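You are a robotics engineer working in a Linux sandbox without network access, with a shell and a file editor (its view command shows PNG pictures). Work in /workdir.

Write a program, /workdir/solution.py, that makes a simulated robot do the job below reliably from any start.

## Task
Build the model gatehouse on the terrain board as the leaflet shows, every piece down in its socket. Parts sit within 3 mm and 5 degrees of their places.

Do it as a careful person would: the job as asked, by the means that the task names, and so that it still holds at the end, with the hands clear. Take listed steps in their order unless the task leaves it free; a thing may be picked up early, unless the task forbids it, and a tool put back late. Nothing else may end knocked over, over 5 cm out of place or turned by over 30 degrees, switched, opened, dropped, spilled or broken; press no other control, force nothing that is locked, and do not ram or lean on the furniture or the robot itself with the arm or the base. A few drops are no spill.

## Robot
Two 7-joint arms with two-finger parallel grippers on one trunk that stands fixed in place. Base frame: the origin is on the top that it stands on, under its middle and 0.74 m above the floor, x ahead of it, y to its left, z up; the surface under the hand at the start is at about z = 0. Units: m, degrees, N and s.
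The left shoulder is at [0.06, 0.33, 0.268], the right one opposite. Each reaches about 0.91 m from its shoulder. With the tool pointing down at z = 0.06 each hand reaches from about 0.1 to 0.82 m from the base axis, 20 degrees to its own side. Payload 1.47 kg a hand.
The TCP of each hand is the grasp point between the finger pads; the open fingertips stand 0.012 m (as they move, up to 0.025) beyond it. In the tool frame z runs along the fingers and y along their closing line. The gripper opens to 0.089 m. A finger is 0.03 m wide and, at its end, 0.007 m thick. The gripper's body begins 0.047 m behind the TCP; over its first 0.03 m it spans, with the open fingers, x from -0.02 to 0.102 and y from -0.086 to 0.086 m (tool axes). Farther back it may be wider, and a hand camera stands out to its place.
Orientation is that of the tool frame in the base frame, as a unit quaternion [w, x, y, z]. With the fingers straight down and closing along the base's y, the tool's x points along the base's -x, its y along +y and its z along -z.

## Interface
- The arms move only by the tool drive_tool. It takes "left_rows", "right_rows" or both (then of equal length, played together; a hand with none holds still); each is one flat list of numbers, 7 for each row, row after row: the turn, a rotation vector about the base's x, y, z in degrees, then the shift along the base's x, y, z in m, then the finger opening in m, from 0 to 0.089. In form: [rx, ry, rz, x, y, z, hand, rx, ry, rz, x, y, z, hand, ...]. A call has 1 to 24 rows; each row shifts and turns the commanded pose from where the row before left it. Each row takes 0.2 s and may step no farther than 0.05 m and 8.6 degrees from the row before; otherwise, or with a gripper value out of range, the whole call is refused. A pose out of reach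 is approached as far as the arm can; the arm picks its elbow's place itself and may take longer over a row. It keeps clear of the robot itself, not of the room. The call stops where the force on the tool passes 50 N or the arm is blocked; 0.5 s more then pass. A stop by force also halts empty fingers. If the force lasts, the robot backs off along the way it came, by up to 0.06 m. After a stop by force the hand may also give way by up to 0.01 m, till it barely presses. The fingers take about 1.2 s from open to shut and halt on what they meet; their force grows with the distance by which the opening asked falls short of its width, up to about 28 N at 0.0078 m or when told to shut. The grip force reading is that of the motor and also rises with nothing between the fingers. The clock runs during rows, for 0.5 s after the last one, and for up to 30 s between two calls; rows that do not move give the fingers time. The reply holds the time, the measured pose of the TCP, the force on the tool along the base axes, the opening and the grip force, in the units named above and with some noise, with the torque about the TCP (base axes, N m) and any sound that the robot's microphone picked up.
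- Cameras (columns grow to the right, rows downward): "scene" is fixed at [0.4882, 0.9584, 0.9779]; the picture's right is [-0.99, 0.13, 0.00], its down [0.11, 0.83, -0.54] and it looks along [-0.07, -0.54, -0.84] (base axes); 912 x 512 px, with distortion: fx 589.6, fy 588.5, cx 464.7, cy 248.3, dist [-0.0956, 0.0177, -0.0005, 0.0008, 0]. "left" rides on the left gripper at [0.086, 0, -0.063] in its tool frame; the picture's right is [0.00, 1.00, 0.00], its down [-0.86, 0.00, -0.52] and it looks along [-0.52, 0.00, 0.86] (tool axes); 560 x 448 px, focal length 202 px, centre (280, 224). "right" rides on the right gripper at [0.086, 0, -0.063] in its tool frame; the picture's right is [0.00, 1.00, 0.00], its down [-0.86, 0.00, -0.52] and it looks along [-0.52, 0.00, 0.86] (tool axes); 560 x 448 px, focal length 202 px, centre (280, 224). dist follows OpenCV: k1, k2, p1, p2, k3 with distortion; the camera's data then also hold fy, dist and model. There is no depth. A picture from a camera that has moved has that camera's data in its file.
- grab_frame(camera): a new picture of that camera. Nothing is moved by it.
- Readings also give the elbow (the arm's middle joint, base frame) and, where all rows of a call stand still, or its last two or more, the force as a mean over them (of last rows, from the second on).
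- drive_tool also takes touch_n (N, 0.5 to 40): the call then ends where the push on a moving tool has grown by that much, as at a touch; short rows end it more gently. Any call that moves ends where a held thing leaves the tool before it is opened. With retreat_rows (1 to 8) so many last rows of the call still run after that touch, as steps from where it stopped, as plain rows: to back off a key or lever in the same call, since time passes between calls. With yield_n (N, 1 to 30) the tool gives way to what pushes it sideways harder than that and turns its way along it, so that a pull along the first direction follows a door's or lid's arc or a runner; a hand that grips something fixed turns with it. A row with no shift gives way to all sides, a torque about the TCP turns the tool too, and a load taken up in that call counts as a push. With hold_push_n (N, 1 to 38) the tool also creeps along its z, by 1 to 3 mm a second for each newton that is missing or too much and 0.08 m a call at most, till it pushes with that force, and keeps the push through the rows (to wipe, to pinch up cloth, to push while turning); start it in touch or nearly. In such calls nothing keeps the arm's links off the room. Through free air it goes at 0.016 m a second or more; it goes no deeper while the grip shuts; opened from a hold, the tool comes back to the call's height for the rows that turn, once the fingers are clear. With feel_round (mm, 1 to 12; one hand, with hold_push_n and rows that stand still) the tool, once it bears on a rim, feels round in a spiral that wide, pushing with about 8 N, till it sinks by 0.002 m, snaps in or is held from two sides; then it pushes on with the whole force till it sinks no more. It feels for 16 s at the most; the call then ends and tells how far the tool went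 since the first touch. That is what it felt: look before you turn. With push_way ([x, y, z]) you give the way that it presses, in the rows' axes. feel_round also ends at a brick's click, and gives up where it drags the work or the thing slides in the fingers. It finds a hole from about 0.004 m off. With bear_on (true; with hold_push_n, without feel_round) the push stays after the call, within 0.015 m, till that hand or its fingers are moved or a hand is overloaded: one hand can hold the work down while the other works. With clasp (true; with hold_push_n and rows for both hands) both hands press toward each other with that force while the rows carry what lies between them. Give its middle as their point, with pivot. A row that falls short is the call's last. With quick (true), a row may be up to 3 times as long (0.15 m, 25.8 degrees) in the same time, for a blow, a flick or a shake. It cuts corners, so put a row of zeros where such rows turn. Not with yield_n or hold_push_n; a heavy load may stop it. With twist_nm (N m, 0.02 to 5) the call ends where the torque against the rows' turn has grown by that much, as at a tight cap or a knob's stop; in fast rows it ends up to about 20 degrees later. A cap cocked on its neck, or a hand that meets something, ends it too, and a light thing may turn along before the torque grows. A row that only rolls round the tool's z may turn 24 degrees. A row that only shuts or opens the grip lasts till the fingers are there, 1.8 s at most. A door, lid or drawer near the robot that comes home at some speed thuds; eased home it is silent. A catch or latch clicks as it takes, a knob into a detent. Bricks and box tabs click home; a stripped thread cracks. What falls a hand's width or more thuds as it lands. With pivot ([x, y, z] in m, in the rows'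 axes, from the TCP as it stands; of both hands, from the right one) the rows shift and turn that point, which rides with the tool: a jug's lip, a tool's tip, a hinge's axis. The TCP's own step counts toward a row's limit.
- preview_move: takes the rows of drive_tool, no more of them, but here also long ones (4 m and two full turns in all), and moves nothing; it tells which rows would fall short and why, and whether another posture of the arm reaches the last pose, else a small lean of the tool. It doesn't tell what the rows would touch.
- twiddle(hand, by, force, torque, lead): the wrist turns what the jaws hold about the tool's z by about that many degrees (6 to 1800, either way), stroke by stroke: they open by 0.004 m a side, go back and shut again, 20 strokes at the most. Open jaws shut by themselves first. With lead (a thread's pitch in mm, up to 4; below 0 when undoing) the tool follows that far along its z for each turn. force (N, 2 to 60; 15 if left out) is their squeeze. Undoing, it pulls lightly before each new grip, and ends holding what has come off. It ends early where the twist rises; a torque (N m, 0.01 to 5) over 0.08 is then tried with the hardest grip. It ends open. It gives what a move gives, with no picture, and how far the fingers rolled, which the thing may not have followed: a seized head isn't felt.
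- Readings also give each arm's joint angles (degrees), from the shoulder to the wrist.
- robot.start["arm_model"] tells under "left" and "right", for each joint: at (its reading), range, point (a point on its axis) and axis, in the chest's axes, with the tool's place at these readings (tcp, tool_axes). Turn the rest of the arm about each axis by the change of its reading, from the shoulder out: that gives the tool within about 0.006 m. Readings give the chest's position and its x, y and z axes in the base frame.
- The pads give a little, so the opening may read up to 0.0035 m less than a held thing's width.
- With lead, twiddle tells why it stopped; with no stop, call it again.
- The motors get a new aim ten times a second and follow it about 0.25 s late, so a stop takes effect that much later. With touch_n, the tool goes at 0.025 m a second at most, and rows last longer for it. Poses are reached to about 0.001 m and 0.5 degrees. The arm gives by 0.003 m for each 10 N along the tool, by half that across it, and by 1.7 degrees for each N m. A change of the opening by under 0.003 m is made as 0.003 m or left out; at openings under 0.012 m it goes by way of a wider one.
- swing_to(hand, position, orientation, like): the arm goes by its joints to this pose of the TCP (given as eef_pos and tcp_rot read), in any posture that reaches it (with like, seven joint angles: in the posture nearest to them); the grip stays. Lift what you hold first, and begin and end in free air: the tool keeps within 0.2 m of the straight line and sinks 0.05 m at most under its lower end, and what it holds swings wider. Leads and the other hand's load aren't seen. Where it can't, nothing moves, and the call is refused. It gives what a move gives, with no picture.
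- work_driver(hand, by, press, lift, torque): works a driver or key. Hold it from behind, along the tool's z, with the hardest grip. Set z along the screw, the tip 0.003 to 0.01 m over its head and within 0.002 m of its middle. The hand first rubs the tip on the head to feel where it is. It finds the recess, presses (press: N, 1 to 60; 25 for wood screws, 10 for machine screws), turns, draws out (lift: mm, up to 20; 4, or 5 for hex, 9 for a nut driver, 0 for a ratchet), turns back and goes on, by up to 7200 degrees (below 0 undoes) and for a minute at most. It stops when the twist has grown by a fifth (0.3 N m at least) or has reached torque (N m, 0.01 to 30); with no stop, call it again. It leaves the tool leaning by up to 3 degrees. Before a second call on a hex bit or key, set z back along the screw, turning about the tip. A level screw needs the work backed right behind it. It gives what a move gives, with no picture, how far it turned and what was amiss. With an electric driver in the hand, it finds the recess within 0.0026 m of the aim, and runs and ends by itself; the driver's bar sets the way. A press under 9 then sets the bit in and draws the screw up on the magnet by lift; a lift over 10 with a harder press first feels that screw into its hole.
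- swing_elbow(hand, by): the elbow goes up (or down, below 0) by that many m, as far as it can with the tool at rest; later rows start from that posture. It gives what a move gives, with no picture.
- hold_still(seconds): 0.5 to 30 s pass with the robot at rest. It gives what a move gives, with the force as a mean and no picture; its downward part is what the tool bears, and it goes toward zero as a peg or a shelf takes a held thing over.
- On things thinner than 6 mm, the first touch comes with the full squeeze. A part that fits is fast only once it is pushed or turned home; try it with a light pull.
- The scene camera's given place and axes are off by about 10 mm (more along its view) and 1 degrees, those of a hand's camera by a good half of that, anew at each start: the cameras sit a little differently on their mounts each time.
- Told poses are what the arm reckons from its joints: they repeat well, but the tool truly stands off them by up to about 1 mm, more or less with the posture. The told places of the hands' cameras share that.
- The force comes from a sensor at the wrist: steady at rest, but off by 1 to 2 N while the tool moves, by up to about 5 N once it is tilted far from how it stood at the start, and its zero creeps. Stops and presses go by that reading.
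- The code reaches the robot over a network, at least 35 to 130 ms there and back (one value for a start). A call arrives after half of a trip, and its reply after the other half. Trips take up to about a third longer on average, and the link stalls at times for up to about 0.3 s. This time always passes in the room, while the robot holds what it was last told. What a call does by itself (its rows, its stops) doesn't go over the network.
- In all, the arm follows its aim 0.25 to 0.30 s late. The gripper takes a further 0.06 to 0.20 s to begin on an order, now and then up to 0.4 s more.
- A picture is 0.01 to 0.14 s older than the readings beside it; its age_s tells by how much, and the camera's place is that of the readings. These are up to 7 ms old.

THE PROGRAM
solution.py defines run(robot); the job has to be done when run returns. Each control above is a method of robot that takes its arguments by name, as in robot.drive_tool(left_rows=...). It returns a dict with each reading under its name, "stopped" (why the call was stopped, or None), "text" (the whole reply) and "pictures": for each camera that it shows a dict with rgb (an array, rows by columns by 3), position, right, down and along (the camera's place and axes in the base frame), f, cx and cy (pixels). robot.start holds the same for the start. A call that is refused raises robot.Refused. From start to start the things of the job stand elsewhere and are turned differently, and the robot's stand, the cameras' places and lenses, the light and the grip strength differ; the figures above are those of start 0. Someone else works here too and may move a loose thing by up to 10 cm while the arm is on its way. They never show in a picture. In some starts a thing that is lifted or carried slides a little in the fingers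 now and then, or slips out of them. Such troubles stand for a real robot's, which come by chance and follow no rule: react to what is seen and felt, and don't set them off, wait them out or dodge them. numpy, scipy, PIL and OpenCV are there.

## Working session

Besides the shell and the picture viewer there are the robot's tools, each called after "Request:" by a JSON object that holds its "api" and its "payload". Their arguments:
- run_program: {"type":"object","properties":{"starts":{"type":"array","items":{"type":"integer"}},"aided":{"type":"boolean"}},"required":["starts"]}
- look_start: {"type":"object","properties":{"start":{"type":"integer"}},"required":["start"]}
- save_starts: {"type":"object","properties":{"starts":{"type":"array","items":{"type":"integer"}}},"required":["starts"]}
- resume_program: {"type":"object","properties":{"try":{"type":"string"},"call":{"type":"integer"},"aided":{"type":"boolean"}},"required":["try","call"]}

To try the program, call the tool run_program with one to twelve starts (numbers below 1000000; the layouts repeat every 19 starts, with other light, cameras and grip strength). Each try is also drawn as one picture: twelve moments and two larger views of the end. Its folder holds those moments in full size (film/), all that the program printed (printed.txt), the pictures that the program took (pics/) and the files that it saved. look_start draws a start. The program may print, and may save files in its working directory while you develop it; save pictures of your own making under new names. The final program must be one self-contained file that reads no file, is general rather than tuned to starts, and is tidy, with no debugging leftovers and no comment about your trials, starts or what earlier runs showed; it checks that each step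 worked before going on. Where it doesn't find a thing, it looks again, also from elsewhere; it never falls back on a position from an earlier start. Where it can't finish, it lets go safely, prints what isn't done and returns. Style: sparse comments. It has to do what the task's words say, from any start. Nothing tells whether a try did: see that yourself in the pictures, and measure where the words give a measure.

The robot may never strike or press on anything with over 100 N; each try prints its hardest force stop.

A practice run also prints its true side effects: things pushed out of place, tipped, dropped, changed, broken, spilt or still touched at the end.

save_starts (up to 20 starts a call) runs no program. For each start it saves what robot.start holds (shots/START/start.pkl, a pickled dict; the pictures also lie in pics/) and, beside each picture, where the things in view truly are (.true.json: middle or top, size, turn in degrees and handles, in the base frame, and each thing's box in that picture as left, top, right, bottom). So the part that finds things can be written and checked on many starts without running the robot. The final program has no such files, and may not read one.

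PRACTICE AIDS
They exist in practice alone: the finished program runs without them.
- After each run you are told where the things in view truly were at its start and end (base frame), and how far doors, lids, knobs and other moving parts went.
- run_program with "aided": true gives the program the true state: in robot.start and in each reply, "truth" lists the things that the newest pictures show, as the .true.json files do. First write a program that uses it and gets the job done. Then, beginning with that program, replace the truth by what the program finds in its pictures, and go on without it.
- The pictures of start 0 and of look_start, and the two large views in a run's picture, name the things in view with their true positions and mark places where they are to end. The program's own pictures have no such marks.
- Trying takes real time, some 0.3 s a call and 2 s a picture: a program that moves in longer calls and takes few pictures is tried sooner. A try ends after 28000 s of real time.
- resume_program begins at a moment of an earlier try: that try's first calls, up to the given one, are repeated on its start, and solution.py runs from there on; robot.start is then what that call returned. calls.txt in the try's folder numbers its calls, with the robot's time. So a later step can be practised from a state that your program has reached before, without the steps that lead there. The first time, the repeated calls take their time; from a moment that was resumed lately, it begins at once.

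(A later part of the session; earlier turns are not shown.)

```bash
cd /workdir && cat src/e_motion.py src/g_plan.py
```

```text
# ---------------------------------------------------------------- moving

MARGIN = 0.016
LEVERS = np.array([0.6, 0.6, 0.4, 0.55, 0.3, 0.3, 0.13])
FOLDED = np.radians([[-20, 0, 115, 0, 85], [10, 0, 95, 0, 75]])


class Refusal(Trouble):
    """The robot would not make a move."""


class Dropped(Trouble):
    def __init__(self, piece):
        super().__init__(f'the {piece.shape.name} slipped out of the fingers')
        self.piece = piece


class Arms:
    """Moves the two arms, one at a time, and knows what they hold."""

    def __init__(self, robot):
        self.robot, self.state = robot, robot.start
        self.cameras = {hand: Camera() for hand in HANDS}
        self.asked = dict.fromkeys(HANDS, WIDE_OPEN)
        self.held = dict.fromkeys(HANDS)
        self.grasped = 0.0
        self.aimed = {hand: self.tool(hand) for hand in HANDS}
        self.random = np.random.default_rng(0)

    def tool(self, hand):
        return pose(self.state[hand + '_eef_pos'], Rotation.from_quat(np.roll(self.state[hand + '_tcp_rot'], -1)).as_matrix())

    def joints(self, hand):
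        return np.radians(self.state[hand + '_joint angles']) * JOINT_SIGN[hand]

    def opening(self, hand):
        return np.array(self.state[hand + '_grip_width'])

    def force(self, hand):
        return np.array(self.state[hand + '_contact_force'])

    def loaded_gripper(self, hand):
        solid = gripper(self.opening(hand))
        return solid + self.held[hand].bounds if self.held[hand] else solid

    def body(self, hand, q=None):
        frames = link_frames(hand, self.joints(hand) if q is None else q)
        return Solid.join([STANDS[hand], *link_solids(hand, frames), self.loaded_gripper(hand).at(frames[-1])])

    def view(self, hand, picture=None):
        picture = picture or self.robot.grab_frame(camera=hand)['pictures'][hand]
        camera, own = self.cameras[hand], PALM + fingers(self.opening(hand))
        robot = Solid.join([MAST, self.body(OTHER[hand]), STANDS[hand], *link_solids(hand, link_frames(hand, self.joints(hand))[:2])])
        return View(picture, camera, self.tool(hand), Solid(own.frames, own.halves, camera.slack), robot)

    def call(self, control, **arguments):
        try:
            self.state = getattr(self.robot, control)(**arguments)
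        except self.robot.Refused as refusal:
            raise Refusal(f'the robot refused a move ({refusal})') from None
        stopped = self.state['stopped'] or ''
        for hand, held in self.held.items():
            if held and ('left the tool' in stopped or self.opening(hand) < 0.4 * self.grasped):
                self.held[hand] = None
                raise Dropped(Thing(held.shape, self.tool(hand) @ held.T))
        return stopped

    def pause(self):
        self.call('hold_still', seconds=0.5)

    def grip(self, hand, opening):
        self.asked[hand] = float(opening)
        self.call('drive_tool', **{hand + '_rows': [0.0] * 6 + [self.asked[hand]]})

    def drive(self, hand, *goals, step=0.02, **options):
        """Leads the tool straight from goal to goal and tells what stopped it, if anything."""
        start = self.aimed[hand]
        if np.greater(apart(start, self.tool(hand)), (2 * MM, 1.5 * DEG)).any():
            start = self.tool(hand)
        rows = []
        for here, goal in zip((start, *goals), goals):
            turn, shift = np.degrees(turn_between(here, goal)), goal[:3, 3] - here[:3, 3]
            count = int(max(length(shift) / step, length(turn) / 5)) + 1
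            rows += [[*map(float, turn / count), *map(float, shift / count), self.asked[hand]]] * count
        for k in range(0, len(rows), 24):
            if stopped := self.call('drive_tool', **{hand + '_rows': sum(rows[k:k + 24], [])}, **options):
                break
        self.aimed[hand] = self.tool(hand) if stopped else between(goals[-1], self.tool(hand), 0.3)
        return stopped

    def gaps(self, hand, q, world):
        frames = link_frames(hand, q)
        tool = self.loaded_gripper(hand).at(frames[-1])
        return np.minimum(arm_gap(hand, frames, tool, world) - 0.004, tool.gap(world))

    def route(self, hand, goal, world):
        """Postures between which the joints can go straight, from here to the goal."""
        ends = np.array([self.joints(hand), goal])
        tools, end_gaps = link_frames(hand, ends)[-1], self.gaps(hand, ends, world)

        def clear(a, b):
            q = np.linspace(a, b, int(np.abs(b - a) @ LEVERS / 0.02) + 2)
            eased = end_gaps - MM + 0.05 * np.abs(q[:, None] - ends) @ LEVERS
            return all((self.gaps(hand, q[k::4], world) >= np.minimum(eased[k::4].min(1), MARGIN)).all()
                       for k in (2, 0, 1, 3) if k < len(q))

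        if clear(*ends):
            return ends[1:]
        nodes, q = [], ends
        for height in (0.03, 0.06, 0.1, 0.16, 0.24):
            q, _ = follow(hand, q, raised(tools, height))
            nodes += list(q)
        nodes += [np.r_[a, folded, b] for a in ends[:, 0] for b in ends[:, 6] for folded in FOLDED]
        pairs, share = self.random.choice(nodes, (2, 90)), self.random.random((90, 1))
        nodes = np.vstack([nodes, pairs[0] * share + pairs[1] * (1 - share) + self.random.normal(0, 0.3, (90, 7))])
        nodes = np.vstack([ends, nodes[within_limits(nodes) & (self.gaps(hand, nodes, world) > MARGIN)]])
        cost = length((nodes[:, None] - nodes) * LEVERS) + 0.05
        checked = set()
        for _ in range(150):
            before, path = dijkstra(cost, indices=1, return_predecessors=True)[1], [0]
            if before[0] < 0:
                break
            while path[-1] != 1:
                path.append(before[path[-1]])
            for i, j in zip(path, path[1:]):
                if (i, j) not in checked and not clear(nodes[i], nodes[j]):
                    cost[i, j] = cost[j, i] = 0
                    break
                checked.add((i, j))
            else:
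                return nodes[path[1:]]
        raise Trouble('there is no clear way')

    def swing(self, hand, start, goal):
        tools = link_frames(hand, np.linspace(start, goal, 9))[-1]
        way = tools[:, :3, 3]
        bowed = length(way - np.linspace(way[0], way[-1], 9)).max() > 0.08 or way[:, 2].min() < way[[0, -1], 2].min() - 0.02
        stride, stopped = np.abs(goal - start).max(), None
        if not bowed and stride < 120 * DEG:
            with suppress(*[Refusal] * int(stride > 15 * DEG)):
                stopped = self.call('swing_to', hand=hand, position=way[-1].tolist(),
                                    orientation=np.roll(Rotation.from_matrix(tools[-1, :3, :3]).as_quat(), 1).tolist(),
                                    like=(np.degrees(goal) * JOINT_SIGN[hand]).tolist())
        if stopped is None:
            self.swing(hand, start, (start + goal) / 2)
            return self.swing(hand, (start + goal) / 2, goal)
        self.aimed[hand] = between(tools[-1], self.tool(hand), 0.3)
        off = max(length(a[:3, 3] - b[:3, 3]) for a, b in zip(link_frames(hand, goal), link_frames(hand, self.joints(hand))))
        if stopped or off > 0.04:
            raise Trouble(f'the arm did not get where it should ({stopped})')

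    def go(self, hand, goal, world):
        for q in self.route(hand, goal, world):
            self.swing(hand, self.joints(hand), q)




# ---------------------------------------------------------------- choosing how to take a piece

PAD = grid(np.arange(-16.5, 17, 3) * MM, np.arange(-46.5, 2, 3) * MM)[..., :2]
LEEWAY, RELEASE = 0.018, 0.008


Grasps = namedtuple('Grasps', 'tools widths depths costs kinds')
Reach = namedtuple('Reach', 'cost empty laden')
Move = namedtuple('Move', 'cost hand source take target leave')


@lru_cache(None)
def grasps(shape):
    """All ways to pinch a shape, once for each of its turns. A depth tells how far the hand has to back out."""
    lo, hi = (shape.solid.frames[0, :, :3, 3] + sign * shape.solid.halves for sign in (-1, 1))
    cells = grid(*[np.arange(-150, 151) * MM] * 2)[:, :, None, :2] + 0.1 * MM
    firm = (np.abs(PAD[..., 0]) < 0.014) & (PAD[..., 1] < -MM) & (PAD[..., 1] > -0.03)
    found = []
    for axis in range(4 // len(shape.turns)):
        plane = [1 - axis, 2]
        widths = (((cells > lo[:, plane]) & (cells < hi[:, plane])).all(-1) * 2 * hi[:, axis]).max(-1)
        span = round((shape.size[1 - axis] / 2 + 0.012) / 0.004)
        tips = grid(np.arange(-span, span + 1) * 0.004, np.arange(-0.0185, shape.size[2] + 0.02, 0.004))[..., :2].reshape(-1, 2)
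        for pitch in np.arange(0, 360, 15) * DEG:
            R = rot(2, (1 - axis) * np.pi / 2) @ rot(1, pitch) @ TOOL_DOWN
            points = tips[:, None, None] + PAD @ R[plane][:, [0, 2]].T
            met = widths[tuple(np.moveaxis(np.round(points / MM).astype(int) + 150, -1, 0))]
            width = met.max((1, 2))
            touch = firm & (met > width[:, None, None] - 0.5 * MM)
            k = np.flatnonzero((width > 0) & (touch.sum((1, 2)) >= 6))
            width, touch, points, count = width[k], touch[k], points[k], touch[k].sum((1, 2))
            centre = (points * touch[..., None]).sum((1, 2)) / count[:, None]
            spread = (length(points - centre[:, None, None]) * touch).sum((1, 2)) / count
            lever = length((centre - shape.balance[plane]) * [1, 0.3])
            tip = tips[k] @ np.eye(3)[plane]
            tools = pose(tip - np.outer(tip_reach(width), R[:, 2]), R)
            depth = tip @ R[:, 2] - (shape.corners @ R[:, 2]).min()
            cost = (0.004 + 0.3 * lever) / spread + 6 / count + 8 * np.maximum(width - 0.06, 0) + 3 * depth + 2 * (width < 0.008)
            good = (gripper(width + RELEASE).at(tools).gap(shape.solid, 0.004) > 0.003) & (cost < 4.5)
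            found.append([a[good] for a in (tools, width, depth + 0.008, cost, np.full(len(k), len(found)))])
    tools, widths, depths, costs, kinds = (np.concatenate(a) for a in zip(*found))
    return Grasps(np.vstack(shape.turns[:, None] @ tools), *(np.tile(a, len(shape.turns)) for a in (widths, depths, costs)),
                  np.hstack([kinds + turn * len(found) for turn in range(len(shape.turns))]))


def rise(solid, world):
    """How far a solid has to go up to be well clear."""
    heights = np.arange(0.01, 0.25, 0.01)
    return heights[np.argmax(np.r_[solid.at(pose(np.outer(heights, UP))).gap(world)[:-1], 1] > MARGIN + 0.002)]


class Station:
    """A place at which a piece is taken or left, and the grasps that have room there."""

    def __init__(self, table, piece, but, play):
        self.table, self.piece, self.grasps = table, piece, grasps(piece.shape)
        self.room, self.aloft = table.room(but, 0), table.room(but)
        self.tools = piece.T @ self.grasps.tools
        self.openings = np.minimum(self.grasps.widths + play, WIDE_OPEN)
        self.slant = 2.5 * (1 + self.tools[:, 2, 2])
        k = np.flatnonzero(self.slant < 2.6)
        k = k[fingers(self.grasps.widths[k]).at(self.tools[k]).gap(self.room, 0.003) > 0.002]
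        gap = gripper(self.openings[k]).at(self.tools[k]).gap(self.room, 0.008)
        self.costs = np.full(len(self.tools), np.inf)
        self.costs[k] = np.where(gap > 0.002, self.slant[k] + 0.6 * (1 - gap / 0.008) ** 2, np.inf)
        for tool in table.bad_tools:
            self.costs += 2 * ((length((self.tools - tool)[:, :3, 3]) < 0.03) & (length(turn_between(self.tools, tool)) < 20 * DEG))
        self.reach = lru_cache(None)(self.reach)

    def reach(self, hand, k):
        """The best way for an arm to get there with this grasp: its postures aloft, empty and laden."""
        tool, q = self.tools[k], postures(hand, self.tools[k])
        if not len(q):
            return None
        empty, laden = gripper(self.openings[k]), gripper(self.grasps.widths[k]).at(tool) + self.piece.bounds
        away, lift = backed(tool, self.grasps.depths[k]), rise(laden, self.aloft)
        ways = ([tool, backed(tool, self.grasps.depths[k] / 2), away,
                 raised(away, rise(empty.at(away), self.aloft + self.piece.bounds))],
                [raised(tool, share * lift) for share in (0.33, 0.67, 1)])
        if empty.at(np.vstack(ways)).gap(self.room).min() < 0.002:
            return None
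        q, other = q[np.argsort(strain(q))[:24:2]], self.table.other_arm(hand)
        cost, ends = np.zeros(len(q)), [q] * 2
        for n, way in enumerate(ways):
            for T in way:
                ends[n], arrived = follow(hand, ends[n], T)
                frames = link_frames(hand, ends[n])
                solid = empty.at(frames[-1])
                gap = np.minimum(arm_gap(hand, frames, solid, self.room + other), solid.gap(other))
                cost = np.maximum(cost, np.where(arrived & (gap > 0.008), strain(ends[n]) + 2 * (1 - gap / 0.03) ** 2, np.inf))
                if cost.min() == np.inf:
                    return None
        return Reach(cost.min(), *(end[cost.argmin()] for end in ends))


def best_move(source, target):
    """The best way to carry a piece from one station to another, if there is any."""
    ways, options, best = source.grasps, [], None
    count = len(ways.tools)
    for shift in range(0, count, count // len(source.piece.shape.turns)):
        cost = ways.costs + source.costs + np.roll(target.costs, -shift)
        order = np.argsort(cost)[:np.isfinite(cost).sum()]
        options += [(cost[k], k, (k + shift) % count) for k in order[np.unique(ways.kinds[order], return_index=True)[1]]]
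    for (cost, take, leave), hand in itertools.product(sorted(options), HANDS):
        if best and cost + 0.3 > best.cost:
            break
        if len(postures(hand, source.tools[take])) and (end := target.reach(hand, leave)) and (start := source.reach(hand, take)):
            cost += 0.5 * (start.cost + end.cost) + 0.3 * length((start.laden - end.laden) * LEVERS)
            cost += 0.3 * (hand != source.table.active)
            if not best or cost < best.cost:
                best = Move(cost, hand, source, take, target, leave)
    return best


def free_stations(table, piece):
    """Places on the table at which a piece can be left for a while, the roomiest and handiest first."""
    shape, cells = piece.shape, table.open_top(0.06) & (length(TABLE - table.board.middle) < 0.47)
    room = np.zeros(cells.shape)
    room[cells] = Solid(pose(TABLE[cells] + 0.02 * UP)[:, None], 0.0).gap(table.room([piece], -1), 0.11)
    awkward = np.abs(np.array([length(TABLE - SHOULDER[hand]) for hand in HANDS]) - 0.53)
    worth = 1 + room - 0.2 * awkward.min(0) - 0.1 * awkward.max(0) - 0.05 * length(TABLE - piece.middle)
    spots = peaks(worth * (room > shape.radius + 0.01), 15, 0, 6)
    for rest in shape.rests:
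        if apply(rest, shape.balance)[2] < 4 * shape.size.min():
            for spot in spots:
                for T in spun(rest, TABLE[spot], 2 * np.pi / (len(shape.turns) if abs(rest[2, 2]) > 0.99 else 1), 45 * DEG):
                    yield Station(table, Thing(shape, T), [piece], RELEASE)


def detour(source, goal):
    """A move to a place on the table from which the piece gets to its goal, or at least to some new place."""
    whole, half = [], []
    for station in free_stations(source.table, source.piece):
        if move := best_move(source, station):
            onward = best_move(station, goal) if goal else move
            half.append(move)
            whole += [move._replace(cost=move.cost + onward.cost)] if onward else []
            if len(whole) > 3:
                break
    if whole:
        return min(whole, key=lambda move: move.cost)
    return half[source.table.arms.random.integers(len(half))] if half else None
```

```bash
cd /workdir && cat src/f_survey.py
```

```text
# ---------------------------------------------------------------- finding things

AIM = unit(np.array([-0.28, 0, 0.96]))
CELL = 0.01
TABLE = grid(np.arange(-0.8, 1.4, CELL), np.arange(-1.3, 1.3, CELL))
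LEAFLET_HEIGHT, LOOSE_HEIGHT = 0.275, 0.09


def layer(height):
    """The table and all up to that height over it, with room left for the shoulders."""
    boxes = box(4, 4, -0.5, min(height, 0.15), None)
    if height > 0.15:
        boxes += pierced(box(4, 4, 0, height, None), [(0.34, 0.34, *SHOULDER[hand][:2]) for hand in HANDS])
    return Solid.boxes(*(np.array([b[k:k + 3] for b in boxes]) for k in (0, 3)))


def find_board(views):
    cells = TABLE + BOARD_TOP * MM * UP
    green = ndimage.uniform_filter(on_plane(views, cells, lambda view: view.like('green'), reach=2)[0], 23)
    for cell in peaks(green, 25, 0.08, 3):
        for view in best_views(views, cells[cell], count=3):
            T = search(BOARD, spun(np.eye(4), TABLE[cell], step=4 * DEG), patch(0.056, 0.007), [view])[0][1]
            board = settle(Thing(BOARD, T), [view], (), (0.7, 0.7, 4, 8, 8, 8))
            if min(evidence(board, [view])) > 0.45:
                return Thing(BOARD, raised(level(board.T), -board.T[2, 3]))


def find_leaflet(views, board):
    """It stands somewhere behind the board and faces it."""
    starts = [board.T @ pose((x, 0.36, 0), rot(2, yaw * DEG)) @ LEAFLET_LEAN
              for x in (-0.15, 0, 0.15) for yaw in range(-30, 31, 3)]
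    points = apply(board.T @ pose((0, 0.36, 0)) @ LEAFLET_LEAN, LEAFLET.inner * [1.4, 1, 1])
    views = sorted(views, key=lambda view: -view.shows(points).mean())[:4]
    T = search(LEAFLET, starts, patch(0.09, 0.009), views)[0][1]
    leaflet = settle(Thing(LEAFLET, T), views, (), (0, 0, 4, 10, 10, 0), (8, 5, 3, 2))
    return leaflet if evidence(leaflet, views)[1] > 0.45 else None


def find_top(views, things):
    """The table's top: the rectangle that holds the most wood, as a pose and its half sides."""
    wood, weight = on_plane(views, TABLE, lambda view: view.like('wood'), things, reach=1.5)
    worth = np.where(weight > 0, np.where(wood > 0.7, 1, -0.6), -0.05)
    steps = np.arange(-1.5, 1.5, CELL)
    middle, best = TABLE[worth > 0].mean(0), (-np.inf,)
    for T in pose(middle, rot(2, np.arange(90) * DEG)):
        cells = (apply(T, grid(steps, steps)) - TABLE[0, 0]) / CELL
        turned = ndimage.map_coordinates(worth, (cells[..., 0], cells[..., 1]), order=0, cval=-1)
        spans = [(len(steps) // 2 - 30, len(steps) // 2 + 30)] * 2
        for axis in (0, 1) * 2:
            run = np.r_[0, np.moveaxis(turned, axis, 0)[:, slice(*spans[1 - axis])].sum(1).cumsum()]
            end = np.argmax(run - np.minimum.accumulate(run))
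            spans[axis] = np.argmin(run[:end + 1]), end
        if run[end] - run[spans[1][0]] > best[0]:
            ends = steps[0] + (np.array(spans) - 0.5) * CELL
            best = run[end] - run[spans[1][0]], T @ pose((*ends.mean(1), 0)), np.ptp(ends, axis=1) / 2
    return best[1:]


def sighting(view, board):
    """The view, some points of the board and the pixels at which they show."""
    if view.shows(apply(board.T, BOARD.inner)).mean() < 0.5 or length(view.T[:3, 3] - board.middle) > 0.55:
        return None
    starts = [board.T]
    if view.camera.slack > MM:
        starts = [raised(board.T, z * MM) @ pose(R=rot(2, a * DEG)) for a in (-3, 0, 3) for z in (-14, -7, 0, 7, 14)]
        starts = [T for _, T in search(BOARD, starts, patch(0.04, 0.004), [view])[:3]]
    fits = [settle(Thing(BOARD, T), [view], (), (2, 2, 3, 10, 10, 10), (8, 5, 3, 2, 1.5, 1.5)) for T in starts]
    seen = max(fits, key=lambda fit: evidence(fit, [view])[0])
    if evidence(seen, [view])[0] > 0.68:
        points = visible_edges(view, seen, limit=150)[0]
        return view, apply(inverse(seen.T), points), view.project(points)


def calibrate(sightings, board):
    """Finds how each hand camera sits on its mount, and the board with it."""
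    cameras = list(dict.fromkeys(view.camera for view, *_ in sightings))
    spread = np.r_[np.array([0.1, 0.1, 5, 20, 20, 1]), np.tile([1, 1, 1, 8, 8, 8], len(cameras))]
    spread *= np.tile([DEG] * 3 + [MM] * 3, len(cameras) + 1)

    def misfit(x):
        T, *fixes = map(twist, (x * spread).reshape(-1, 6))
        for camera, fix in zip(cameras, fixes):
            camera.fix = fix
        return np.hstack([x] + [(view.project(apply(board.T @ T, p)) - uv).ravel() / 2 for view, p, uv in sightings])

    x = least_squares(misfit, np.zeros(len(spread)), loss='soft_l1').x
    misfit(x)
    for camera in cameras:
        camera.slack = MM
    return Thing(BOARD, board.T @ twist((x * spread)[:6]))


def merit(thing, views, others):
    edge, colour = evidence(thing, views, others)
    return edge * np.sqrt(colour)


def heat_map(views, ground, cells, measure, heights, things):
    heat = np.zeros(cells.shape)
    heat[cells] = on_plane(views, ground[cells] + np.outer(heights, UP)[:, None], measure, things, reach=0.6)[0].mean(0)
    return heat


def guesses(shape, rests, views, ground, cells, things, count):
    """Where on these cells of the ground a thing of this shape may rest, each with its merit."""
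    height = 2 * min(apply(rest, shape.middle)[2] for rest in rests)
    heat = heat_map(views, ground, cells, lambda view: view.clutter * LIKENESS[shape.body_colours].max(0)[view.codes],
                    np.multiply([0.2, 0.5, 0.8], height), things)
    offsets = patch(max(0.024, 0.5 * shape.size[:2].max()), 0.003)
    for cell in peaks(ndimage.gaussian_filter(heat, shape.size[:2].min() / CELL / 4), 5, 0.12, count):
        near = best_views(views, ground[cell] + height / 2 * UP, things, 3)
        for rest in rests if near else ():
            starts = spun(rest, ground[cell], 2 * np.pi / (len(shape.turns) if abs(rest[2, 2]) > 0.99 else 1))
            for _, T in search(shape, starts, offsets, near)[:2]:
                fit = settle(Thing(shape, T), near, things)
                yield merit(fit, near, things), fit


def tumbled(guess, views, things):
    """Poses near a guess, at any height and slant, each with its merit."""
    shape, middle, random = guess.shape, pose(guess.shape.middle), np.random.default_rng(0)
    starts = pose(guess.middle, Rotation.random(2000 // len(shape.turns), random).as_matrix()) @ inverse(middle)
    found = search(shape, starts, cube(0.016, 0.008), views)
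    for keep, angle, step in ((40, 7 * DEG, 0.004), (15, 3 * DEG, 0.002)):
        wobbles = middle @ pose(R=Rotation.from_rotvec(random.normal(0, angle, (12, 3))).as_matrix()) @ inverse(middle)
        found = search(shape, np.vstack([T @ wobbles for _, T in found[:keep]]), cube(2 * step, step), views)
    for _, T in search(shape, [guess.T], cube(0.012, 0.002), views) + found[:30:3]:
        fit = settle(settle(Thing(shape, T), views, things, (8, 8, 8, 5, 5, 5)), views, things, (4, 4, 4, 3, 3, 3))
        yield merit(fit, views, things), fit


def overlaps(thing, others):
    return any(thing.bounds.gap(other.bounds) < -4 * MM and thing.shape.solid.at(thing.T).gap(other.shape.solid.at(other.T)) < -4 * MM
               for other in others)


def beside(things, distance):
    """The cells of the table that lie within a distance of the things."""
    near = np.zeros(TABLE.shape[:2], bool)
    for thing in things:
        near |= outside(apply(inverse(thing.T), TABLE + thing.middle[2] * UP) - thing.shape.middle, thing.shape.size / 2) < distance
    return near


def sort_out(wanted, views, cells, things):
    """The upright things of the wanted shapes that the views show."""
    wanted, found = list(wanted), []
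    for floor in (0.55, 0.45, 0.4):
        options = [guess for shape in dict.fromkeys(wanted) for guess in guesses(
            shape, shape.rests[:1], views, TABLE, cells & ~beside(found, 0.008), things + found, 3 + 2 * wanted.count(shape))]
        for worth, thing in sorted(options, key=lambda guess: -guess[0]):
            if worth > floor and thing.shape in wanted and not overlaps(thing, things + found):
                wanted.remove(thing.shape)
                found.append(thing)
    return found


class Table:
    """What is known of the table, and the looks that find it out."""

    def __init__(self, arms):
        self.arms, self.active, self.rests = arms, None, {}
        self.views = [arms.view(hand, arms.robot.start['pictures'].get(hand)) for hand in HANDS]
        self.board = self.leaflet = self.top = self.half_sides = None
        self.loose, self.lost, self.placed, self.walls, self.unknown, self.bad_tools = [], [], {}, [], [], []
        self.unseen_height = 0

    def things(self, but=()):
        return [t for t in (self.board, self.leaflet, *self.placed.values(), *self.loose) if t and t not in but]

    def room(self, but=(), unseen_height=None):
        """All but the arms. What has not just been seen may stand anywhere, up to some height."""
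        solids = [layer(self.unseen_height if unseen_height is None else unseen_height), MAST, *self.walls, *self.unknown]
        solids += [thing.bounds for thing in self.things(but)]
        return Solid.join(solids + [LEAFLET_STAND.at(self.leaflet.T)] if self.leaflet else solids)

    def other_arm(self, hand):
        """The other arm once it has made way, with the berth that the robot gives it."""
        other = OTHER[hand]
        body = self.arms.body(other, self.rests.get(other) if self.active == other else None)
        return Solid(body.frames, body.halves, body.pads + 0.035 * (body.frames[0, :, 2, 3] > 0.24))

    def world(self, hand):
        return self.room() + self.other_arm(hand)

    def find_walls(self, doubt):
        """Shuts off all that lies beyond the top, except at the front where one would sit."""
        self.top, self.half_sides = find_top(self.views, [self.leaflet] if self.leaflet else [])
        self.walls = []
        for k in range(4):
            side = self.top @ pose(R=rot(2, k * np.pi / 2))
            shoulders = apply(inverse(side), np.array(list(SHOULDER.values())))[:, 0].max() + 0.148
            if not self.board or side[:3, 0] @ self.board.T[:3, 1] > -0.7:
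                beyond = pose((max(self.half_sides[k % 2] - doubt, shoulders) + 0.5, 0, 0))
                self.walls.append(Solid((side @ beyond)[None], (0.5, 3, 2)))

    def choose_rests(self):
        """For each arm a posture in which it is out of the other one's way."""
        turns = np.tile(rot(2, np.arange(-165, 166, 15) * DEG), (2, 1, 1))
        offsets = np.repeat([[0.3, 0, 0.17], [0.3, 0, 0.3]], len(turns) // 2, 0)
        for hand in HANDS:
            tools = pose(SHOULDER[hand] + (turns @ offsets[..., None])[..., 0], turns @ rot(2, np.pi) @ TOOL_DOWN)
            q, spots = np.array([min(postures(hand, T), key=strain) for T in tools]), tools[:, :3, 3] * [1, 1, 0]
            world = self.room() + STANDS[OTHER[hand]]
            away = np.minimum(length(spots - self.board.middle), length(spots - SHOULDER[OTHER[hand]] * [1, 1, 0]) - 0.25)
            worth = np.minimum(away, 0.55) - 0.06 * np.abs(q[:, 0]) + 40 * self.arms.gaps(hand, q, world)
            for self.rests[hand] in q[np.argsort(-worth)]:
                with suppress(Trouble):
                    self.arms.route(hand, self.rests[hand], world)
                    break

    def make_way(self):
        hand = self.active
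        if hand in self.rests:
            self.arms.go(hand, self.rests[hand], self.world(hand))
        self.active = None

    def go(self, hand, q):
        if self.active != hand:
            self.make_way()
            self.active = hand
        self.arms.go(hand, q, self.world(hand))

    def look(self, point, distance, hands=HANDS, earlier=()):
        """A view of the point, from another side than the earlier views; None if no hand gets there."""
        yaws, tilts = (a.ravel() for a in np.meshgrid(np.arange(0, 360, 30) * DEG, np.arange(-30, 61, 15) * DEG))
        R = rot(2, yaws) @ rot(1, tilts) @ TOOL_DOWN
        tools = pose(point - R @ (CAMERA + AIM * distance), R)
        cost = 2 * np.arccos(-R[:, 2] @ AIM) ** 2 + 0.5 * tilts ** 2
        for view in earlier:
            cost += 2 * np.exp(-(length(R @ AIM - unit(point - view.T[:3, 3])) / 0.3) ** 2)
            cost += 0.7 * np.maximum(R[:, :, 1] @ view.T[:3, 0], 0) ** 2
        sight = Solid.rod(CAMERA + AIM * 0.04, CAMERA + AIM * max(distance - 0.14, 0.05), 0.015).at(tools)
        options = []
        for hand in hands:
            world = self.world(hand)
            clear = (gripper(self.arms.opening(hand)).at(tools).gap(world) > MARGIN) & (sight.gap(world + STANDS[hand]) > 0)
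            found = [np.zeros((0, 8))]
            for k in np.flatnonzero(clear):
                q = postures(hand, tools[k])
                total = cost[k] + strain(q) + 0.5 * length((q - self.arms.joints(hand)) * LEVERS) + 0.7 * (hand != self.active)
                found.append(np.column_stack([total, q])[np.argsort(total)[:6:2]])
            found = np.vstack(found)
            options += [(row[0], hand, row[1:]) for row in found[self.arms.gaps(hand, found[:, 1:], world) > MARGIN]]
        for _, hand, q in sorted(options, key=lambda option: option[0])[:12:3]:
            try:
                self.go(hand, q)
            except Trouble:
                continue
            return self.picture(hand)

    def picture(self, hand):
        self.arms.pause()
        return self.arms.view(hand)

    def look_round(self, hand):
        arms = self.arms
        arms.drive(hand, raised(arms.tool(hand), max(0.37 - arms.tool(hand)[2, 3], 0.01)), step=0.03)
        q = arms.joints(hand)
        for turn in np.array([120, 0, -120]) * np.copysign(DEG, q[6]):
            try:
                arms.go(hand, np.r_[q[:6], turn], self.world(hand))
                self.views.append(self.picture(hand))
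            except Trouble:
                continue

    def take_bearings(self):
        for hand in HANDS:
            self.look_round(hand)
        self.unseen_height = LEAFLET_HEIGHT
        spots = list(grid(np.arange(0.3, 0.7, 0.3), np.arange(-0.6, 0.7, 0.3)).reshape(-1, 3))
        while True:
            self.board = self.board or find_board(self.views)
            self.leaflet = self.board and find_leaflet(self.views, self.board)
            self.find_walls(0.015)
            if self.leaflet or not spots:
                break
            self.views += filter(None, [self.look(spots.pop(), 0.45)])
        if not self.leaflet:
            raise Trouble('the board and its leaflet were not found')
        self.unseen_height = LOOSE_HEIGHT
        self.choose_rests()

    def sight_board(self, hand):
        sightings, earlier = [], []
        for distance in (0.26, 0.22, 0.26, 0.22, 0.3, 0.3):
            view = len(sightings) < 4 and self.look(self.board.middle, distance, [hand], earlier)
            if view:
                earlier.append(view)
                sightings += filter(None, [sighting(view, self.board)])
        self.views += earlier
        return sightings

    def cover(self, wanted, hands, views):
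        """Adds views until the wanted cells are seen twice from near by."""
        cells, wanted, new = TABLE + 0.025 * UP, wanted.copy(), list(views)
        times = np.zeros(wanted.shape)
        while True:
            for view in new:
                near = length(cells - view.T[:3, 3]) < 0.43
                times[near] += view.shows(cells[near], [self.leaflet, *self.placed.values()])
            lack = wanted * np.maximum(2 - times, 0)
            urge = ndimage.gaussian_filter(lack, 7) * ndimage.binary_opening(lack, np.ones((3, 3)))
            if not urge.any():
                return views
            point = TABLE[np.unravel_index(urge.argmax(), urge.shape)]
            wanted &= length(TABLE - point) > 0.06
            new = list(filter(None, [self.look(point, 0.28, hands, best_views(views, point, count=2))]))
            views += new

    def open_top(self, inset):
        """The cells of the table's top on which something loose can stand."""
        cells = outside(apply(inverse(self.top), TABLE)[..., :2], self.half_sides) < -inset
        fixed = Solid.join([MAST, *STANDS.values(), self.board.bounds, self.leaflet.bounds, LEAFLET_STAND.at(self.leaflet.T)])
        cells[cells] = Solid(pose(TABLE[cells] + 0.02 * UP)[:, None], 0.0).gap(fixed, inset + MM) > inset
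        return cells

    def survey(self):
        self.take_bearings()
        sightings, self.active = [], HANDS[1]
        for hand in HANDS:
            sightings += self.sight_board(hand)
            self.board = calibrate(sightings, self.board)
            self.find_walls(0.005)
            own = length(TABLE - SHOULDER[hand]) <= length(TABLE - SHOULDER[OTHER[hand]])
            self.cover(own & self.open_top(0.025) & (length(TABLE - self.board.middle) < 0.48), [hand], self.views)
        self.board = calibrate(list(filter(None, (sighting(view, self.board) for view in self.views))), self.board)
        self.leaflet = find_leaflet(self.views, self.board) or self.leaflet
        self.find_walls(0.005)
        self.take_stock()

    def take_stock(self):
        cells = self.open_top(0.015) & (length(TABLE - self.board.middle) < 0.6)
        missing = [step.shape for step in STEPS if step.shape is not PORTCULLIS] + [BLOCK]
        for _ in range(3):
            found = sort_out(missing, self.views, cells & ~beside(self.loose, 0.008), self.things())
            self.loose += found
            for thing in found:
                if self.confirm(thing):
                    missing.remove(thing.shape)
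                else:
                    self.loose.remove(thing)
            self.note_unknown()
            if not missing:
                break
            for solid in sorted(self.unknown, key=lambda solid: length(solid.frames[0, 0, :3, 3] - self.board.middle))[:3]:
                point = solid.frames[0, 0, :3, 3]
                self.views += filter(None, [self.look(point, 0.22, earlier=best_views(self.views, point, count=2))])
        for block in [thing for thing in self.loose if thing.shape is BLOCK]:
            self.loose.append(Thing(PORTCULLIS, block.T @ IN_BLOCK))
        self.note_unknown()

    def confirm(self, thing):
        """Looks closer at a thing unless the views leave no doubt."""
        others = self.things([thing])
        near = best_views(self.views, thing.middle, others, 3)
        if len(near) > 1 and length(near[1].T[:3, 3] - thing.middle) < 0.45 and merit(thing, near, others) > 0.53:
            return True
        view = self.look(thing.middle, 0.2, earlier=near[:1])
        self.views += filter(None, [view])
        return not view or self.sees(thing, view)

    def note_unknown(self):
        """Marks what else stands on the table."""
        cells = self.open_top(0.05) & ~beside(self.loose, 0.02)
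        heat = heat_map(self.views, TABLE, cells, lambda view: view.clutter, [0.005, 0.02], self.things())
        labels, count = ndimage.label(ndimage.binary_opening(heat > 0.7, np.ones((3, 3))))
        self.unknown = []
        for k in range(count):
            middle, sides, angle = cv2.minAreaRect(TABLE[labels == k + 1][:, :2].astype(np.float32))
            self.unknown.append(Solid(pose((*middle, 0.025), rot(2, angle * DEG))[None], np.r_[np.add(sides, 0.02), 0.05] / 2))

    def sees(self, thing, view, floor=0.45):
        """Whether the view shows the thing about where it was; if so, its place is brought up to date."""
        others, pivot = self.things([thing]), pose(thing.middle)
        starts = pivot @ pose(R=rot(2, np.arange(-8, 9, 4) * DEG)) @ inverse(pivot) @ thing.T
        fits = [settle(Thing(thing.shape, T), [view], others)
                for T in (thing.T, search(thing.shape, starts, patch(0.009, 0.0015), [view])[0][1])]
        worth = [merit(fit, [view], others) for fit in fits]
        best = int(worth[1] > worth[0] + 0.04)
        if worth[best] > floor:
            thing.T = fits[best].T
        return worth[best] > floor

    def lose(self, thing):
        self.loose.remove(thing)
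        self.lost.append(thing)

    def check_round(self, piece, view):
        """Makes sure that the piece and its neighbours are still where they were."""
        near = [thing for thing in self.loose if thing is not piece and length(thing.middle - piece.middle) < 0.2
                and view.shows(apply(thing.T, thing.shape.inner), self.things([thing])).mean() > 0.8]
        gone = [thing for thing in near if not self.sees(thing, view, 0.25)] + [piece] * (not self.sees(piece, view, 0.4))
        for thing in gone:
            self.lose(thing)
        if gone:
            raise Trouble(f'the {gone[-1].shape.name} is not where it was')

    def see_model(self, view, point, others=()):
        """Brings the model's place up to date and gives what remains of its offset in this view."""
        model, pivot = [self.board, *self.placed.values()], pose(point)
        motion = align(model, [view], [*self.loose, *others], pivot, (0.4, 0.4, 2, 4, 4, 1.5), (8, 5, 3, 2, 1.5))
        seen = motion @ pivot
        flat = raised(level(seen), point[2] - seen[2, 3]) @ inverse(pivot)
        moved = evidence(Thing(BOARD, motion @ self.board.T), [view], [*self.things([self.board]), *others])[0] < 0.45
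        if moved:
            flat = (find_board([view]) or self.board).T @ inverse(self.board.T)
        for thing in model:
            thing.T = flat @ thing.T
        if moved:
            raise Trouble('the board is not where it was')
        return motion @ inverse(flat)

    def study(self, guess, views):
        """Looks at a guess from near by; gives the thing as it really lies, if it is there."""
        shape, things, near = guess.shape, self.things(), best_views(views, guess.middle, self.things(), 1)
        for _ in range(4):
            if len(best_views(near, guess.middle, things)) < 3:
                near += filter(None, [self.look(guess.middle, 0.2, earlier=near)])
        views += near[1:]
        near = best_views(near, guess.middle, things) or near
        ground = TABLE + beside([self.board], 0)[..., None] * BOARD_TOP * MM * UP
        options = [(worth + 0.05, thing) for worth, thing in guesses(
            shape, shape.rests, near, ground, length(TABLE - guess.middle * [1, 1, 0]) < 0.05, things, 1)]
        if max((worth for worth, _ in options), default=0) < 0.75:
            options += tumbled(guess, near, things)
        options = [option for option in options if option[0] > 0.47 and not overlaps(option[1], things)]
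        return max(options, key=lambda option: option[0], default=(0, None))[1]

    def seek(self, lost):
        """Looks for a thing in widening circles round its last place, however it lies."""
        shape, distance = lost.shape, length(TABLE - lost.middle * [1, 1, 0])
        ground = TABLE + beside([self.board], 0)[..., None] * BOARD_TOP * MM * UP
        top, views = (self.open_top(0) | beside([self.board], 0.01)) & ~beside(self.loose, -0.005), []
        for radius in (0.05, 0.14, 0.25, 0.45, 0.8):
            self.cover(top & (distance < radius), HANDS, views)
            things = self.things([self.board])
            options = list(guesses(shape, shape.rests, views, ground, top & (distance < radius + 0.12), things, 5))
            options.append((merit(lost, best_views(views, lost.middle), things), lost))
            for _ in range(2):
                worth, guess = max(options, key=lambda option: option[0] - overlaps(option[1], things), default=(0, None))
                if worth < 0.2:
                    break
                if thing := self.study(guess, views):
                    self.unknown = [solid for solid in self.unknown if solid.gap(Solid(pose([thing.middle]), 0.0)) > 0]
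                    self.loose.append(thing)
                    return thing
                options = [option for option in options if length(option[1].middle - guess.middle) > 0.03]
                top &= length(TABLE - guess.middle * [1, 1, 0]) > 0.02
        raise Trouble(f'a {shape.name} was not found')
```

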